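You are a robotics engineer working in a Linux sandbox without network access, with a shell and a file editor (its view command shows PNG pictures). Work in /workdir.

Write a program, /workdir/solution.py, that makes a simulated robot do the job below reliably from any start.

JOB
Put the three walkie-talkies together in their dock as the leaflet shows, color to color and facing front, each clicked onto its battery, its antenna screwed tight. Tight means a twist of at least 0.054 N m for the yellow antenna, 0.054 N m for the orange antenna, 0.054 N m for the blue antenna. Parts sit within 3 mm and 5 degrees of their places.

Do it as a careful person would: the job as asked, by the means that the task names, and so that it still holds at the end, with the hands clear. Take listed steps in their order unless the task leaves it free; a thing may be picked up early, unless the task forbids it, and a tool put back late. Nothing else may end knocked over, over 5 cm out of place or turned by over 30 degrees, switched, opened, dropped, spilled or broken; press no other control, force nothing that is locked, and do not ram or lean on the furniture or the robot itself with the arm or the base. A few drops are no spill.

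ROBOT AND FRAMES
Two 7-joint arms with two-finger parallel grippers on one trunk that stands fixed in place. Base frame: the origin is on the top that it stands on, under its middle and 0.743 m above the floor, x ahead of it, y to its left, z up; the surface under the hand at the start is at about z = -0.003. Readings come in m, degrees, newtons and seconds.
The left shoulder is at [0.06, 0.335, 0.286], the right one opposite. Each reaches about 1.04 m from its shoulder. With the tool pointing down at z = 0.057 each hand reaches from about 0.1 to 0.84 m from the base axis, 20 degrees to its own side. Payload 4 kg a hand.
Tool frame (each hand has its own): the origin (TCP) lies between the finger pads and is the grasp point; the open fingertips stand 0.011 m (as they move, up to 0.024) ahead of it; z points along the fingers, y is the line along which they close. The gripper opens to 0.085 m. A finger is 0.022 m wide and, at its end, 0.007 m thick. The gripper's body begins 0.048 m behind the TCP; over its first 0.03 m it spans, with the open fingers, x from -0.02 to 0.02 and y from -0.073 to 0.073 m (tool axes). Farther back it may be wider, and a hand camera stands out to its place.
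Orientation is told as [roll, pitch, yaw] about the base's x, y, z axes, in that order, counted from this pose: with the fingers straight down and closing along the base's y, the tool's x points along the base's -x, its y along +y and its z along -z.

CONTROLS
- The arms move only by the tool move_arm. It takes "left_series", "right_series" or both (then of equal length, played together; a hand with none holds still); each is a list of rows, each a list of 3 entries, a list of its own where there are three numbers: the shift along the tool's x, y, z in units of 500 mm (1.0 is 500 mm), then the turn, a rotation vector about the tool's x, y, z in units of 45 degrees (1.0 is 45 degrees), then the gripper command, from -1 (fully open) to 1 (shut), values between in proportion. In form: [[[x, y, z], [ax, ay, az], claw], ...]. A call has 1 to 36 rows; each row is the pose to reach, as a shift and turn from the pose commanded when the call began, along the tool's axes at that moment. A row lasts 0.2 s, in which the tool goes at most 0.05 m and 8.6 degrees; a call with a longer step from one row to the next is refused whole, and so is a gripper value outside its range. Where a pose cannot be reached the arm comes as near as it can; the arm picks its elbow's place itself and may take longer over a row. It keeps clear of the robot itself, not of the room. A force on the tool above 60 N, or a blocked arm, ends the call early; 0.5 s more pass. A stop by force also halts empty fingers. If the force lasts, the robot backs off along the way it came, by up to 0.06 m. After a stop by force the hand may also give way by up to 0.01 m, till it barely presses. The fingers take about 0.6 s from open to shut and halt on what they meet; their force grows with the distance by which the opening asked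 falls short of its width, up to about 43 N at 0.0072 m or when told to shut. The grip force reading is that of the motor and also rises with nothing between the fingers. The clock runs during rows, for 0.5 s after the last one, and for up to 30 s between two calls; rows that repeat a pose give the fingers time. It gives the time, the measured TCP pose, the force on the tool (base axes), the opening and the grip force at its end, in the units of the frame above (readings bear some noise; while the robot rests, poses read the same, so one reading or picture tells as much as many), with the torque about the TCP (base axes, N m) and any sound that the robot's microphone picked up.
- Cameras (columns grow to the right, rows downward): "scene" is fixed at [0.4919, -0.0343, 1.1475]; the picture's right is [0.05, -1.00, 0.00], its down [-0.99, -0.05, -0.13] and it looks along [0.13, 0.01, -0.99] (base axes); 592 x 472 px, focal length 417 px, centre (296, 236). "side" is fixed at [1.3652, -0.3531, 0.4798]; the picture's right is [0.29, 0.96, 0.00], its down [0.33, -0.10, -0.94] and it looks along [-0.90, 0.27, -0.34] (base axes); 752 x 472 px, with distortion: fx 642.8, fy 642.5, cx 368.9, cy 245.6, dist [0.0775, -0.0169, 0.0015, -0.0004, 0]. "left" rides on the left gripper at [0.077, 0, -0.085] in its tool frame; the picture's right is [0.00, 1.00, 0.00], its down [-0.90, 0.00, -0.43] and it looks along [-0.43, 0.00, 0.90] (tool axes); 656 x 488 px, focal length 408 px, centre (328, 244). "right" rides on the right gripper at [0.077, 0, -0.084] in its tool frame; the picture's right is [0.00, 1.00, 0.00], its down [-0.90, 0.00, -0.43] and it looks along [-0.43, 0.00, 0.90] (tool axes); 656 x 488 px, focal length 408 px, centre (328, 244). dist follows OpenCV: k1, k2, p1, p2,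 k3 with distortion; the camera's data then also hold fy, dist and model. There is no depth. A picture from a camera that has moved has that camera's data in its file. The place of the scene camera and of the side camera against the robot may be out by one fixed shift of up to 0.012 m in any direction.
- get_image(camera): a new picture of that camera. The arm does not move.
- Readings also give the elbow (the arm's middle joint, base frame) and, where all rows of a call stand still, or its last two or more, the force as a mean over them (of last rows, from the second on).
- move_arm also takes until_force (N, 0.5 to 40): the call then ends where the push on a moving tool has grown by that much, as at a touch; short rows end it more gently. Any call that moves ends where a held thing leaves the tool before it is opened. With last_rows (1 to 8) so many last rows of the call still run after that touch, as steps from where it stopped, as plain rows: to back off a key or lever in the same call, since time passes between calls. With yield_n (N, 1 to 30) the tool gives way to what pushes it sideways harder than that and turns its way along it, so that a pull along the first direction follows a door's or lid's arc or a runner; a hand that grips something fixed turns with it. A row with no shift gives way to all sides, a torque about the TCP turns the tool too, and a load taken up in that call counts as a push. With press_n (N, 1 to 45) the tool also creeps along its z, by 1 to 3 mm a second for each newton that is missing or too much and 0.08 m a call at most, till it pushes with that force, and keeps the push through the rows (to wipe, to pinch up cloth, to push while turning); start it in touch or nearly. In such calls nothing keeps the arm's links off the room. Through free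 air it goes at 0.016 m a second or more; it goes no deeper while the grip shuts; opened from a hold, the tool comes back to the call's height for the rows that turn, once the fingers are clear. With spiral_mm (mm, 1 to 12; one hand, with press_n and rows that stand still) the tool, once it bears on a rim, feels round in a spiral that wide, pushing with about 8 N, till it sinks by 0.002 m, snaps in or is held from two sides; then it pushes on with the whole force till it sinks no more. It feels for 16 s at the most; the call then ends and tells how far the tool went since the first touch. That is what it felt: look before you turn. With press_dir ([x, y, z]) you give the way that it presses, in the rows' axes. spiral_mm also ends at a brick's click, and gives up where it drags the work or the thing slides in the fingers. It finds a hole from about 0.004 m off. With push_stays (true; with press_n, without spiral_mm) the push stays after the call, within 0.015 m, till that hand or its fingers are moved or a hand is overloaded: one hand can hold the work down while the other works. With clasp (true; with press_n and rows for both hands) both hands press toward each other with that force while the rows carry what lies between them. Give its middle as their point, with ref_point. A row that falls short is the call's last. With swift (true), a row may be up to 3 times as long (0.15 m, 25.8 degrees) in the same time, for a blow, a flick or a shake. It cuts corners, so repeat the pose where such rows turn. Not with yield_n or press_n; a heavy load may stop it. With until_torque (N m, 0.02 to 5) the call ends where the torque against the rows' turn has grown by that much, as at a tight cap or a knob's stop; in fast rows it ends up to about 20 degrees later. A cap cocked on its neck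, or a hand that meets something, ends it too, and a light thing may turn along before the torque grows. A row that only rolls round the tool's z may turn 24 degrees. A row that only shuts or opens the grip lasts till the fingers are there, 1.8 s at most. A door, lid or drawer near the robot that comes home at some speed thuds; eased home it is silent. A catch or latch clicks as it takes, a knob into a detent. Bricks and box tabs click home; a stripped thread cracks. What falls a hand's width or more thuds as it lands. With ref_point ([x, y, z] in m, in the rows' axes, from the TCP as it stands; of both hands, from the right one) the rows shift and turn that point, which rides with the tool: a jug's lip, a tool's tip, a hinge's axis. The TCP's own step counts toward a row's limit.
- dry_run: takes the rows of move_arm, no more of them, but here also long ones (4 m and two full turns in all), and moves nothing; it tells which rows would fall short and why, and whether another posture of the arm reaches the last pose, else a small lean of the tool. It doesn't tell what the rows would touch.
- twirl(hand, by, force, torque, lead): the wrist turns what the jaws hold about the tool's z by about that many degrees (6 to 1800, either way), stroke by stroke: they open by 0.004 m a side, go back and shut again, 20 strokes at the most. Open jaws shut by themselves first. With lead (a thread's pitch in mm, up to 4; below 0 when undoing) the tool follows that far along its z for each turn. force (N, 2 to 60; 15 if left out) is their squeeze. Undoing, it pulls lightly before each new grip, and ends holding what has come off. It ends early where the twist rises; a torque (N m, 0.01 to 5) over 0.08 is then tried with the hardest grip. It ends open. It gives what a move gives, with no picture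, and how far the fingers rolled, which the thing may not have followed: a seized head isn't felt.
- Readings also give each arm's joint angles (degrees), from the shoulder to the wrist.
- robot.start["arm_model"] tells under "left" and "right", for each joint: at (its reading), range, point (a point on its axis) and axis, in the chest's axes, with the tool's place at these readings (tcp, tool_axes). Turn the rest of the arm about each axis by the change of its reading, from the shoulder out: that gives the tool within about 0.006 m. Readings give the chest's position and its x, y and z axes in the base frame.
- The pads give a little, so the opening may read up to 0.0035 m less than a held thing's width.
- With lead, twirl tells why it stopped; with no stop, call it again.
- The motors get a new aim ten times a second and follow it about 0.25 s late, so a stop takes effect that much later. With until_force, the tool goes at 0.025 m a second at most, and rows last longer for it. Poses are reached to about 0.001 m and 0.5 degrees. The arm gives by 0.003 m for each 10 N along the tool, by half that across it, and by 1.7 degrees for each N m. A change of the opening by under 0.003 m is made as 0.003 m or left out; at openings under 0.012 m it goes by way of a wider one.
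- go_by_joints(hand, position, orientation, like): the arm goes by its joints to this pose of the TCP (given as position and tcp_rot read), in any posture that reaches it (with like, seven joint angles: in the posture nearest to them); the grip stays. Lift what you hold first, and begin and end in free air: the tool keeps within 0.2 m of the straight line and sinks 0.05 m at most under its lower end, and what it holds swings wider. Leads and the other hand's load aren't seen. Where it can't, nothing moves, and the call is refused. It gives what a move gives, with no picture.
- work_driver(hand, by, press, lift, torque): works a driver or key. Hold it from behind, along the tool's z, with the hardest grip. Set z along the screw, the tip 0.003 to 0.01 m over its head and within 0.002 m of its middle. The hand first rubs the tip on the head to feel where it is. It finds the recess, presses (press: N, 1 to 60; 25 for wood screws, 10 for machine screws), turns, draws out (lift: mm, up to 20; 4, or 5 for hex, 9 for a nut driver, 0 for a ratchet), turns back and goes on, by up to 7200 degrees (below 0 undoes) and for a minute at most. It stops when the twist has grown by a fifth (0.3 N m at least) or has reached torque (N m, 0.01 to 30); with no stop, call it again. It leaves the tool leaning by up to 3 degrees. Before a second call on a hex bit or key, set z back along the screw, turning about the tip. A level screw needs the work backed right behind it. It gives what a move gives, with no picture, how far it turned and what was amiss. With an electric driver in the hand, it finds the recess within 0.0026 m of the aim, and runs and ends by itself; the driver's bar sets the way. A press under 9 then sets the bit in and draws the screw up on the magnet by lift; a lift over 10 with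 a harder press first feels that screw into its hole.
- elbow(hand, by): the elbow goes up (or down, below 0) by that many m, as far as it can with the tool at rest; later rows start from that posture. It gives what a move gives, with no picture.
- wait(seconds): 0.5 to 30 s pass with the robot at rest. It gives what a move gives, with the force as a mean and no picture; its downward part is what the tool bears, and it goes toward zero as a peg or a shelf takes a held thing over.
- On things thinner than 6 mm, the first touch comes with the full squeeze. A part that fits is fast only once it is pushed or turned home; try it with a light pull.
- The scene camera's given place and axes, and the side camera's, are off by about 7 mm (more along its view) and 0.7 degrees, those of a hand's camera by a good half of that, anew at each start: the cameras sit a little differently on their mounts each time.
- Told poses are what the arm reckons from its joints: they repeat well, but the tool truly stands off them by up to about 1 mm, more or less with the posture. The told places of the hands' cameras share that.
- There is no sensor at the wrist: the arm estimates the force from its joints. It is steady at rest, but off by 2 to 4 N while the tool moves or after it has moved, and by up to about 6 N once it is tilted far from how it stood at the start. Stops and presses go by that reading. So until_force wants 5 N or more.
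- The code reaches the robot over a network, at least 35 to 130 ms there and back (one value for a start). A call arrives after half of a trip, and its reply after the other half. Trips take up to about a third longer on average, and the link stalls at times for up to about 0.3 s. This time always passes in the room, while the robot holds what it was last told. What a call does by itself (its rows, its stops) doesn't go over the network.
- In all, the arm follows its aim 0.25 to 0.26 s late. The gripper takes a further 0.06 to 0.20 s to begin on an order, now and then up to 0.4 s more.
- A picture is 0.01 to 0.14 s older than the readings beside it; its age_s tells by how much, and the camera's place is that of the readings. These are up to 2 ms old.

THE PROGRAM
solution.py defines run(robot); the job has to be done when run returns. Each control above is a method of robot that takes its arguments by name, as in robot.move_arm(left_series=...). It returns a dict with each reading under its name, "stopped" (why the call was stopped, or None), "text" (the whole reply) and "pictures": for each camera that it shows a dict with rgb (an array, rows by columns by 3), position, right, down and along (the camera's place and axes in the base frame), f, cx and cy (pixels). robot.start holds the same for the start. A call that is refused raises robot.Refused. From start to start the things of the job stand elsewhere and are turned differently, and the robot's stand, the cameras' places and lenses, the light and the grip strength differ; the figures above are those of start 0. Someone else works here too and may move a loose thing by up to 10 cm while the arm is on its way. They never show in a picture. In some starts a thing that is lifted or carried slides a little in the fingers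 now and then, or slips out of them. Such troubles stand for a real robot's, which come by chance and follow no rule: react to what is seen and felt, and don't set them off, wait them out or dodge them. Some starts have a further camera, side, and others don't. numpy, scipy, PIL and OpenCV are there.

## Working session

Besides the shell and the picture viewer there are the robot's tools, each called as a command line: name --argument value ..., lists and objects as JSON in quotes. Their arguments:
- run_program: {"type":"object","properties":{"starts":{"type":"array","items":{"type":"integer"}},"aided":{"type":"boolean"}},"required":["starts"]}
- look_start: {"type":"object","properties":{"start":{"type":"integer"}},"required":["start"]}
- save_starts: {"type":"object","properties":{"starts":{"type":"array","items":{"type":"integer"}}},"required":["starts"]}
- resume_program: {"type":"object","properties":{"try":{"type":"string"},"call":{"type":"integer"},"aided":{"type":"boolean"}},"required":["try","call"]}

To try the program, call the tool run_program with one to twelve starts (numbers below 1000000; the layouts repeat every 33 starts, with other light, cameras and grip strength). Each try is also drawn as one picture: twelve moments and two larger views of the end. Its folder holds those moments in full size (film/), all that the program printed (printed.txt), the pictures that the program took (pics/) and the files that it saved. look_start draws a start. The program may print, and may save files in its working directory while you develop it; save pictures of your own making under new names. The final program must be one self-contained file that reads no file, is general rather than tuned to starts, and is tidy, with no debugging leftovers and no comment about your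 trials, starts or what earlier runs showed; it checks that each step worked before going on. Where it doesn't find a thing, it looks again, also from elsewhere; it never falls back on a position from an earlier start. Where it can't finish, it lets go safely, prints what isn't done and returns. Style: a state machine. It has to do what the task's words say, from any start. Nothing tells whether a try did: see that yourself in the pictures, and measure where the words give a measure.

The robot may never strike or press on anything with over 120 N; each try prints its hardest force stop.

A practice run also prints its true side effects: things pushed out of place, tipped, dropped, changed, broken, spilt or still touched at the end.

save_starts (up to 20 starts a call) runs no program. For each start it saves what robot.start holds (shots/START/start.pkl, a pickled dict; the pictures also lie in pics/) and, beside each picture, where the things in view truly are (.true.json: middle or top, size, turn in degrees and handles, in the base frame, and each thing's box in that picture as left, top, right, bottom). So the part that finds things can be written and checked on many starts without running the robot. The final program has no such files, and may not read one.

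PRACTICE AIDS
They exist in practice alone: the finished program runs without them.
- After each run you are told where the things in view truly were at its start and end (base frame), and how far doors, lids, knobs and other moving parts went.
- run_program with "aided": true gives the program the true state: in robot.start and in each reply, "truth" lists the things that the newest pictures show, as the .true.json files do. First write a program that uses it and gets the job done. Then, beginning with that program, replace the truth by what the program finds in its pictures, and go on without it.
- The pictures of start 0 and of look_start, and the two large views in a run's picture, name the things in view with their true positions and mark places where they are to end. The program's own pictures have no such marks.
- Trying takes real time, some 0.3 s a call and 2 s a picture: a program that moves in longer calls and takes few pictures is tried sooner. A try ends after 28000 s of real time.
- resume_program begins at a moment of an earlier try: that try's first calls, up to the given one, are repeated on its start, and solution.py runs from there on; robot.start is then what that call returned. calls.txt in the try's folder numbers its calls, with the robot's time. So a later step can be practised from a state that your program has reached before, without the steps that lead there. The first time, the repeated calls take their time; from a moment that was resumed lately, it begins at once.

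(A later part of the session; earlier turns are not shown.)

```bash
cd /workdir && ls && wc -l dev/src/*.py
```

```text
dev
pics
runs
shots
solution.py
start0
  121 dev/src/00_head.py
   87 dev/src/10_shapes.py
  274 dev/src/20_vision.py
  223 dev/src/30_finding.py
  206 dev/src/40_arm.py
  203 dev/src/50_scene.py
   96 dev/src/60_plan.py
  175 dev/src/70_hands.py
  424 dev/src/80_job.py
 1809 total
```

```bash
cd /workdir && cat dev/src/00_head.py dev/src/10_shapes.py dev/src/20_vision.py
```

```text
"""Assemble three walkie-talkies in their dock: batteries, then radios, then antennas.

Things are found by fitting their known shapes to the hand cameras' pictures. A planner picks
the arm and the grasp, and sets a part down on the way if it has to be stood up, turned or
handed over. The class Job at the end is the state machine that runs and checks the steps.

Lengths are in metres, angles in radians; a pose is a 4 x 4 matrix in the base frame.
"""
import contextlib
import itertools
from collections import Counter, defaultdict, namedtuple
from enum import Enum

import cv2
import numpy as np
from scipy.ndimage import maximum_filter1d
from scipy.spatial.transform import Rotation

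DEG = np.pi / 180
X, Y, Z = np.eye(3)
TOOL_DOWN = np.diag([-1.0, 1.0, -1.0, 1.0])


class Setback(Exception):
    """A step did not work; the state machine decides how to go on."""


class DockMoved(Setback):
    """The dock has to be found anew."""


# ---------------------------------------------------------------- geometry

def shift(offset):
    pose = np.eye(4)
    pose[:3, 3] = offset
    return pose


def turn(rotation_vector):
    pose = np.eye(4)
    pose[:3, :3] = cv2.Rodrigues(np.asarray(rotation_vector, float))[0]
    return pose


def nudge(step):
    """The pose of a shift step[:3] with a turn step[3:]."""
    return shift(step[:3]) @ turn(step[3:])


def step_of(pose):
    return np.r_[pose[:3, 3], Rotation.from_matrix(pose[:3, :3]).as_rotvec()]


def between(first, second):
    """The second pose as seen from the first."""
    return np.linalg.inv(first) @ second


def gap(first, second):
    """Distance and angle between two poses."""
    step = step_of(between(first, second))
    return np.linalg.norm(step[:3]), np.linalg.norm(step[3:])


def apply(pose, points):
    """Points carried by one pose or by each of a stack of poses."""
    return points @ np.swapaxes(pose[..., :3, :3], -1, -2) + pose[..., None, :3, 3]


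def unit(vectors):
    return vectors / np.maximum(np.linalg.norm(vectors, axis=-1, keepdims=True), 1e-12)


def dot(first, second):
    return np.sum(first * second, axis=-1)


def wrap(angle):
    return (angle + np.pi) % (2 * np.pi) - np.pi


def bearing(vector):
    return np.arctan2(vector[..., 1], vector[..., 0])


def angle_about(axis, first, second):
    return np.arctan2(dot(axis, np.cross(first, second)), dot(first, second))


def ramp(value, zero, one):
    return np.clip((value - zero) / (one - zero), 0, 1)


def span(half, middle=0.0):
    return middle - half, middle + half


class Block:
    """A box that the hand has to keep clear of, given by two corners in its own frame."""

    def __init__(self, pose, low, high):
        self.pose = pose @ shift(np.add(low, high) / 2)
        self.half = np.subtract(high, low) / 2
        self.bottom, self.top = span(np.abs(self.pose[2, :3]) @ self.half, self.pose[2, 3])

    def distance(self, points):
        beyond = np.abs((points - self.pose[:3, 3]) @ self.pose[:3, :3]) - self.half
        return np.linalg.norm(np.maximum(beyond, 0), axis=-1) + np.minimum(beyond.max(-1), 0)

    def distance_in_plan(self, points):
        return np.maximum(self.distance(points * [1, 1, 0] + Z * self.pose[2, 3]), 0)


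def clearance(poses, balls, blocks):
    """For each pose, the least room between the blocks and balls (x, y, z, radius) riding on it."""
    centres = apply(poses, balls[:, :3])
    room = np.full(centres.shape[:-2], np.inf)
    for block in blocks:
        room = np.minimum(room, (block.distance(centres) - balls[:, 3]).min(-1))
    return room


# ---------------------------------------------------------------- shapes
# Every part has its origin in the middle of its foot, z up and its front toward -y.
# The dock's origin is the middle of its top, the leaflet's the middle of its front edge.

COLOURS = ("yellow", "orange", "blue")
KINDS = ("battery", "radio", "antenna")
POCKET_X = {"yellow": -0.088, "orange": 0.0, "blue": 0.088}
DOCK_HALF, DOCK_HEIGHT, POCKET_DEPTH = (0.134, 0.05), 0.042, 0.028
HALF_WIDTH, HALF_DEPTH = 0.027, 0.016
BATTERY_HEIGHT, PLUG_HEIGHT = 0.058, 0.008
RADIO_HEIGHT, KNOB_HEIGHT, STUD_X, STUD_HEIGHT = 0.082, 0.009, -0.015, 0.005
ANTENNA_WIDTH, THREAD_PITCH, THREAD_TURNS = 0.015, 0.001, 3
LEAFLET_HALF, LEAFLET_DEPTH, LEAFLET_HEIGHT, LEAFLET_RUN = 0.215, 0.2, 0.27, 0.577
TRAY_FLOOR, TRAY_RIM, HOLDER_HEIGHT = 0.004, 0.012, 0.012

# A convex piece. Its finish is a colour, "paint" (the part's own colour), "dark", "grey", "brass"
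# or "print". It sits on the face of the part's first piece that has the normal `facing`.
Piece = namedtuple("Piece", "corners finish facing")


def box(x, y, z, finish, facing=None, rounding=0.0):
    corners = np.array(list(itertools.product(x, y, z)), float)
    if rounding:
        outward = np.sign(corners - corners.mean(0))[:, None]
        octant = unit(np.array(list(itertools.product((0.0, 1.0), repeat=3))[1:]))
        corners = (corners[:, None] + outward * rounding * (octant - 1)).reshape(-1, 3)
    return Piece(corners, finish, facing)


def cylinder(x, rings, finish, facing=None):
    angles = np.arange(20) * np.pi / 10
    return Piece(np.array([(x + radius * np.cos(a), radius * np.sin(a), z)
                           for z, radius in rings for a in angles]), finish, facing)


SHAPES = {
    "battery": [
        box(span(HALF_WIDTH), span(HALF_DEPTH), (0, BATTERY_HEIGHT), "paint", rounding=0.0024),
        box(span(0.0176), span(0.0076), (BATTERY_HEIGHT, BATTERY_HEIGHT + PLUG_HEIGHT), "dark", Z),
        box(span(0.02), [-HALF_DEPTH], (0.032, 0.052), "print", -Y)],
    "radio": [
        box(span(HALF_WIDTH), span(HALF_DEPTH), (0, RADIO_HEIGHT), "paint", rounding=0.003),
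        cylinder(0.017, [(RADIO_HEIGHT, 0.0065), (RADIO_HEIGHT + KNOB_HEIGHT, 0.0065)], "dark", Z),
        cylinder(STUD_X, [(RADIO_HEIGHT, 0.0028), (RADIO_HEIGHT + STUD_HEIGHT, 0.0026)], "brass", Z),
        box(span(0.021), [-HALF_DEPTH], (0.008, 0.0755), "print", -Y),
        box([-HALF_WIDTH - 0.0006], span(0.007), (0.0395, 0.0685), "dark", -X)],
    "antenna": [
        cylinder(0, [(0, 0.0075), (0.038, 0.0075), (0.04, 0.0063)], "paint"),
        cylinder(0, [(0.04, 0.0059), (0.072, 0.005), (0.075, 0.0036)], "dark", Z)],
    "dock": [box(span(DOCK_HALF[0]), span(DOCK_HALF[1]), (-DOCK_HEIGHT, 0), "grey", rounding=0.004)]
    + [box(span(0.028, x), span(0.017), [0], "dark", Z) for x in POCKET_X.values()]
    + [box(span(0.03, x), span(0.009, -0.033), [0], colour, Z) for colour, x in POCKET_X.items()],
    "leaflet": [Piece(np.array([(x, y, z) for x in span(LEAFLET_HALF) for y, z in (
        (0, 0), (LEAFLET_DEPTH, 0), (LEAFLET_RUN * LEAFLET_HEIGHT, LEAFLET_HEIGHT))]), "print", None)],
}


class Key(namedtuple("Key", "kind colour")):
    def __str__(self):
        return f"{self.colour} {self.kind}"


class Thing:
    """A part, the dock or the leaflet. What lies lower than `sunk_to` is hidden in a pocket or holder."""

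    def __init__(self, kind, colour=None, pose=None, sunk_to=-np.inf):
        self.kind, self.colour, self.pose, self.sunk_to = kind, colour, pose, sunk_to
        self.key, self.pieces, self.votes = Key(kind, colour), SHAPES[kind], np.zeros(4)
        corners = np.vstack([piece.corners for piece in self.pieces])
        self.low, self.high = corners.min(0), corners.max(0)
        self.body = np.ptp(self.pieces[0].corners, axis=0)
        self.core = self.pieces[0].corners.min(0) + self.body / 2

    def __str__(self):
        return str(self.key)

    def at(self, pose):
        return Thing(self.kind, self.colour, pose, self.sunk_to)

    @property
    def middle(self):
        return apply(self.pose, self.core[None])[0]

    def block(self):
        return Block(self.pose, self.low, self.high)


# ---------------------------------------------------------------- pictures

HUES = {"yellow": (49, 14), "orange": (18, 12), "blue": (218, 20)}
FINGERS = 255


def camera_pose(picture):
    axes = np.column_stack([picture["right"], picture["down"], picture["along"]])
    return shift(picture["position"]) @ turn(Rotation.from_matrix(axes).as_rotvec())


def fill(canvas, outline, value):
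    cv2.fillConvexPoly(canvas, np.round(outline * 8).astype(np.int32), value, shift=3)


def sample(image, pixels, how=cv2.INTER_LINEAR):
    pixels = np.asarray(pixels, np.float32)
    return cv2.remap(image, pixels[..., 0], pixels[..., 1], how, borderMode=cv2.BORDER_REPLICATE)


def tint_of(rgb):
    return np.log(rgb) - np.log(rgb).mean(-1, keepdims=True)


class View:
    """One picture, white-balanced, with maps of where the three colours and dark things are."""

    def __init__(self, picture, arm=None):
        self.arm, self.told = arm, camera_pose(picture)
        self.focal, self.centre = picture["f"], np.array([picture["cx"], picture["cy"]]) - 0.5
        rgb = np.asarray(picture["rgb"])
        if "dist" in picture:
            lens = np.array([[self.focal, 0, picture["cx"]], [0, self.focal, picture["cy"]], Z])
            rgb = cv2.undistort(rgb, lens, np.asarray(picture["dist"], float))
        self.size = np.array(rgb.shape[1::-1])
        self.grey = cv2.cvtColor(rgb, cv2.COLOR_RGB2GRAY)
        self.rgb = cv2.GaussianBlur(rgb.astype(np.float32) / 255, (0, 0), 0.8) + 0.002
        self.fingers = np.zeros(rgb.shape[:2], np.uint8)
        if arm:
            self.mask_fingers()
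            self.rgb /= arm.white
        self.map_colours()

    @property
    def pose(self):
        return self.told @ self.arm.lens_error if self.arm else self.told

    def project(self, points, pose=None):
        pose = self.pose if pose is None else pose
        local = (points - pose[:3, 3]) @ pose[:3, :3]
        return self.centre + self.focal * local[..., :2] / np.maximum(local[..., 2:], 0.01)

    def rays(self, pixels):
        flat = (np.asarray(pixels) - self.centre) / self.focal
        return unit(np.insert(flat, 2, 1.0, axis=-1)) @ self.pose[:3, :3].T

    def on_level(self, pixels, height):
        rays, eye = self.rays(pixels), self.pose[:3, 3]
        return eye + rays * (height - eye[2]) / np.minimum(rays[..., 2:], -0.05)

    def raise_along_ray(self, thing, rise):
        """Raise the thing such that it keeps its place in the picture."""
        middle = thing.middle
        thing.pose = shift(self.on_level(self.project(middle), middle[2] + rise) - middle) @ thing.pose

    def shows(self, pixels, margin=2):
        inside = ((pixels > margin) & (pixels < self.size - 1 - margin)).all(-1)
        column, row = np.moveaxis(np.clip(pixels, 0, self.size - 1).round().astype(int), -1, 0)
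        return inside & (self.fingers[row, column] == 0)

    def mask_fingers(self):
        tip, pad = fingertip_lead(self.arm.opening), self.arm.opening / 2
        sections = [(0.011, pad, pad + 0.007, tip), (0.011, pad, pad + 0.014, tip - 0.013),
                    (0.011, pad, pad + 0.016, tip - 0.038), (0.016, pad, pad + 0.031, tip - 0.041),
                    (0.02, pad - 0.002, pad + 0.032, tip - 0.055), (0.02, 0.006, pad / 3 + 0.06, -0.075)]
        for side in (-1, 1):
            for pair in zip(sections, sections[1:]):
                corners = np.array([(x, side * y, z) for half, inner, outer, z in pair
                                    for x in (-half, half) for y in (inner, outer)])
                pixels = self.project(apply(self.arm.pose, corners))
                fill(self.fingers, cv2.convexHull(np.float32(pixels)), FINGERS)
        self.fingers = cv2.dilate(self.fingers, np.ones((9, 9), np.uint8))

    def map_colours(self):
        hue, purity, self.light = cv2.split(cv2.cvtColor(self.rgb, cv2.COLOR_RGB2HSV))
        lit = ramp(self.light, 0.08, 0.16)
        wooden = ((hue < 65) & (purity > 0.2) & (purity < 0.66) & (self.light > 0.3)
                  & (self.fingers == 0))[::3, ::3]
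        unlike_top = 1.0
        if wooden.mean() > 0.08:
            top_hue, top_purity = np.median(hue[::3, ::3][wooden]), np.median(purity[::3, ::3][wooden])
            unlike_top = ramp(np.hypot((hue - top_hue) / 70, np.maximum(purity - top_purity, 0)), 0.1, 0.22)
        shade = self.light / np.percentile(self.light[::4, ::4], 85)
        purity_under_glare = purity + 0.12 * ramp(shade, 0.85, 1.05)
        self.paint = {}
        for colour, (middle, half) in HUES.items():
            off = np.abs((hue - middle + 180) % 360 - 180)
            strong = (ramp(purity_under_glare, 0.3, 0.5) if colour == "blue"
                      else ramp(purity_under_glare, 0.35, 0.6) * unlike_top)
            self.paint[colour] = np.float32(ramp(off, half + 4, half) * strong * lit)
        plain = 1 - np.maximum.reduce(list(self.paint.values()))
        self.paint["dark"] = np.float32(ramp(shade, 0.52, 0.38) * plain)
        self.paint["grey"] = np.float32(ramp(shade, 0.7, 0.55) * plain)


Outline = namedtuple("Outline", "thing finish corners pixels")


def draw(view, things):
    """The outlines of the things' pieces, far to near, and a picture of their numbers (from 1)."""
    camera, outlines = view.pose, []
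    eye = camera[:3, 3]
    for thing in sorted(things, key=lambda t: (t.kind in KINDS, -np.linalg.norm(t.middle - eye))):
        if (thing.middle - eye) @ camera[:3, 2] < 0.04:
            continue
        local_eye = between(thing.pose, camera)[:3, 3]
        body, *fittings = thing.pieces
        sides = [(local_eye - piece.corners[0]) @ piece.facing > 0 for piece in fittings]
        for piece in ([p for p, near in zip(fittings, sides) if not near and len(p.corners) > 4]
                      + [body] + [p for p, near in zip(fittings, sides) if near]):
            corners = np.maximum(piece.corners, [-1, -1, thing.sunk_to - thing.pose[2, 3]])
            pixels = view.project(apply(thing.pose, corners), camera)
            hull = cv2.convexHull(np.float32(pixels), returnPoints=False)[:, 0]
            finish = thing.colour if piece.finish == "paint" else piece.finish
            outlines.append(Outline(thing, finish, corners[hull], pixels[hull]))
    numbers = np.zeros_like(view.fingers)
    for number, outline in enumerate(outlines, 1):
        fill(numbers, outline.pixels, number)
    return outlines, numbers | view.fingers


Edges = namedtuple("Edges", "points normals targets weights")


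def edge_points(view, thing, others):
    """Points along the thing's visible edges, with their outward normals and both finishes."""
    outlines, numbers = draw(view, [thing, *others])
    finishes = np.full(256, "none", dtype="<U6")
    finishes[1:len(outlines) + 1] = [outline.finish for outline in outlines]
    found = []
    for number, outline in enumerate(outlines, 1):
        if outline.thing is not thing:
            continue
        sides = np.roll(outline.pixels, -1, 0) - outline.pixels
        lengths = np.linalg.norm(sides, axis=1)
        ends = np.cumsum(lengths)
        along = np.arange(0.01, ends[-1], max(4.0, ends[-1] / 200))
        side = np.searchsorted(ends, along)
        share = (1 - (ends[side] - along) / lengths[side])[:, None]
        points = outline.corners[side] * (1 - share) + np.roll(outline.corners, -1, 0)[side] * share
        found.append((points, unit(sides[side, ::-1] * [1, -1]), np.full(len(side), number)))
    if not found:
        return np.zeros((0, 3)), np.zeros((0, 2)), finishes[:0], finishes[:0]
    points, normals, own = map(np.concatenate, zip(*found))
    pixels = view.project(apply(thing.pose, points))
    inner, outer = sample(numbers, [pixels - 2 * normals, pixels + 2.5 * normals], cv2.INTER_NEAREST)
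    keep = view.shows(pixels, 4) & (inner == own) & (outer != FINGERS) & (
        (finishes[outer] != finishes[own]) | (outer == 0))
    return points[keep], normals[keep], finishes[own[keep]], finishes[outer[keep]]


def match_edges(view, thing, others, reach):
    """Where each edge point is found in the picture, within `reach` pixels along its normal."""
    points, normals, inner, outer = edge_points(view, thing, others)
    if len(points) < 6:
        return Edges(points[:0], normals[:0], np.zeros(0), np.zeros(0))
    pixels = view.project(apply(thing.pose, points))
    offsets = np.arange(-reach - 3, reach + 4)
    probes = pixels[:, None] + normals[:, None] * offsets[:, None]
    rgb, light = sample(view.rgb, probes), sample(view.light, probes)
    step = np.linalg.norm(rgb[:, 3:-1] - rgb[:, 1:-3], axis=-1)
    fitting = ramp(light[:, 4:] / light[:, :-4], 1.0, 1.4)
    for colour in set(COLOURS) & (set(inner) | set(outer)):
        paint = sample(view.paint[colour], probes) * np.sqrt(light / light.max(1, keepdims=True))
        fall = paint[:, :-4] - paint[:, 4:]
        fitting[outer == colour] = ramp(-fall[outer == colour], -0.05, 0.4)
        fitting[inner == colour] = ramp(fall[inner == colour], -0.05, 0.4)
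    peaks = (step[:, 1:-1] >= step[:, :-2]) & (step[:, 1:-1] > step[:, 2:])
    strength = (step / (step + 0.06) * fitting * view.shows(probes[:, 2:-2]))[:, 1:-1] * peaks
    offsets, rows = offsets[3:-3], np.arange(len(points))

    expected = np.zeros(len(points))
    if reach > 6:
        shifts = np.array(list(itertools.product(offsets[::2], repeat=2)))
        moved = shifts[np.hypot(*shifts.T) <= reach] @ normals.T
        support = cv2.dilate(np.float32(strength), np.ones((1, 5), np.uint8))
        votes = support[rows, moved.round().astype(int) + reach] * (1 - 0.2 * np.abs(moved) / reach)
        expected = moved[votes.sum(1).argmax()]
    best = np.argmax(strength / (1 + ((offsets - expected[:, None]) / 4) ** 2), axis=1)
    before, at, after = (step[rows, best + i] for i in range(3))
    fine = np.clip(0.5 * (after - before) / np.maximum(2 * at - before - after, 1e-6), -0.5, 0.5)
    return Edges(points, normals, dot(normals, pixels) + offsets[best] + fine, strength[rows, best])


def refine(thing, views, others, leeway, reaches=(10, 4, 3), axes=None, lens_leeway=None):
    """Move the thing until its edges meet those in the views.

    `leeway` tells how far its middle may shift along, and it may turn about, the given axes (the
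    base's if None). With `lens_leeway` the mounting error of the views' camera is fitted too.
    """
    pivot = np.eye(4) if axes is None else axes.copy()
    pivot[:3, 3] = thing.middle
    rest = between(pivot, thing.pose)
    scale = np.r_[leeway, np.zeros(6) if lens_leeway is None else lens_leeway]
    free, state = np.flatnonzero(scale), np.zeros(12)
    if lens_leeway is not None:
        state[6:] = step_of(views[0].arm.lens_error) / scale[6:]

    def errors(state):
        step = state * scale
        pose = pivot @ nudge(step[:6]) @ rest
        cameras = [view.pose if lens_leeway is None else view.told @ nudge(step[6:]) for view in views]
        return np.concatenate([dot(e.normals, view.project(apply(pose, e.points), camera)) - e.targets
                               for view, camera, e in zip(views, cameras, edges)])

    for reach in reaches:
        edges = [match_edges(view, thing, others, reach) for view in views]
        trust = np.concatenate([e.weights for e in edges])
        if len(trust) == 0:
            return
        for tolerance in (reach / 2, reach / 4, 1.0):
            error = errors(state)
            slopes = np.array([errors(state + 0.01 * np.eye(12)[i]) - error for i in free]) / 0.01
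            weighted = slopes * trust / (1 + (error / max(tolerance, 1.0)) ** 2) ** 2 / 4
            state[free] -= np.linalg.solve(weighted @ slopes.T + np.eye(len(free)),
                                           weighted @ error + state[free])
        thing.pose = pivot @ nudge((state * scale)[:6]) @ rest
        if lens_leeway is not None:
            views[0].arm.lens_error = nudge((state * scale)[6:])


def stencil(view, thing, others=()):
    """A picture of numbers and each number's finish; what is not of the thing is "hidden"."""
    outlines, numbers = draw(view, [thing, *others])
    finishes = np.full(256, "hidden", dtype="<U6")
    finishes[:len(outlines) + 1] = ["none"] + [o.finish if o.thing is thing else "hidden" for o in outlines]
    return finishes, numbers


def share_in_view(view, thing, others):
    corners = apply(thing.pose, np.vstack([piece.corners for piece in thing.pieces]))
    pixels = view.project(np.maximum(corners, [-9, -9, thing.sunk_to]))
    finishes, numbers = stencil(view, thing, others)
    drawn = np.bincount(numbers.ravel(), minlength=256)[~np.isin(finishes, ("none", "hidden"))]
    return drawn.sum() / max(cv2.contourArea(cv2.convexHull(np.float32(pixels))), 1)


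def agreement(view, thing, others):
    """The share of the thing's drawing that the picture bears out, less the stray paint round it."""
    finishes, numbers = stencil(view, thing, others)
    drawn = np.uint8(~np.isin(finishes, ("none", "hidden")))[numbers]
    if drawn.sum() < 30:
        return 0.0
    rim = int(np.sqrt(drawn.sum()) / 4) + 2
    left, top, width, height = cv2.boundingRect(drawn)
    window = np.s_[max(top - rim, 0):top + height + rim, max(left - rim, 0):left + width + rim]
    numbers, drawn = numbers[window], drawn[window]
    seen = {finish: image[window] for finish, image in view.paint.items()}
    paint = seen.get(thing.colour, 0 * seen["dark"])
    seen["print"], seen["brass"] = (1 - paint) * (0.6 + 0.4 * seen["dark"]), 1 - seen["dark"]
    borne = sum(seen[finish][(finishes == finish)[numbers]].sum() for finish in set(finishes) & set(seen))
    around = cv2.dilate(drawn, np.ones((2 * rim + 1,) * 2, np.uint8)) & (numbers == 0)
    return float(borne / (drawn.sum() + (ramp(paint, 0.4, 1) * around).sum()))


def grade(view, thing, others):
    """How well the thing's edges and areas match the picture, from 0 to 1."""
    edges = match_edges(view, thing, others, 3)
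    errors = dot(edges.normals, view.project(apply(thing.pose, edges.points))) - edges.targets
    tolerance = max(1.6, 0.0007 * view.focal / np.linalg.norm(thing.middle - view.pose[:3, 3]))
    met = np.sum((np.abs(errors) < tolerance) & (edges.weights > 0.2)) / max(len(errors), 1)
    return (met + 2 * agreement(view, thing, others)) / 3
```

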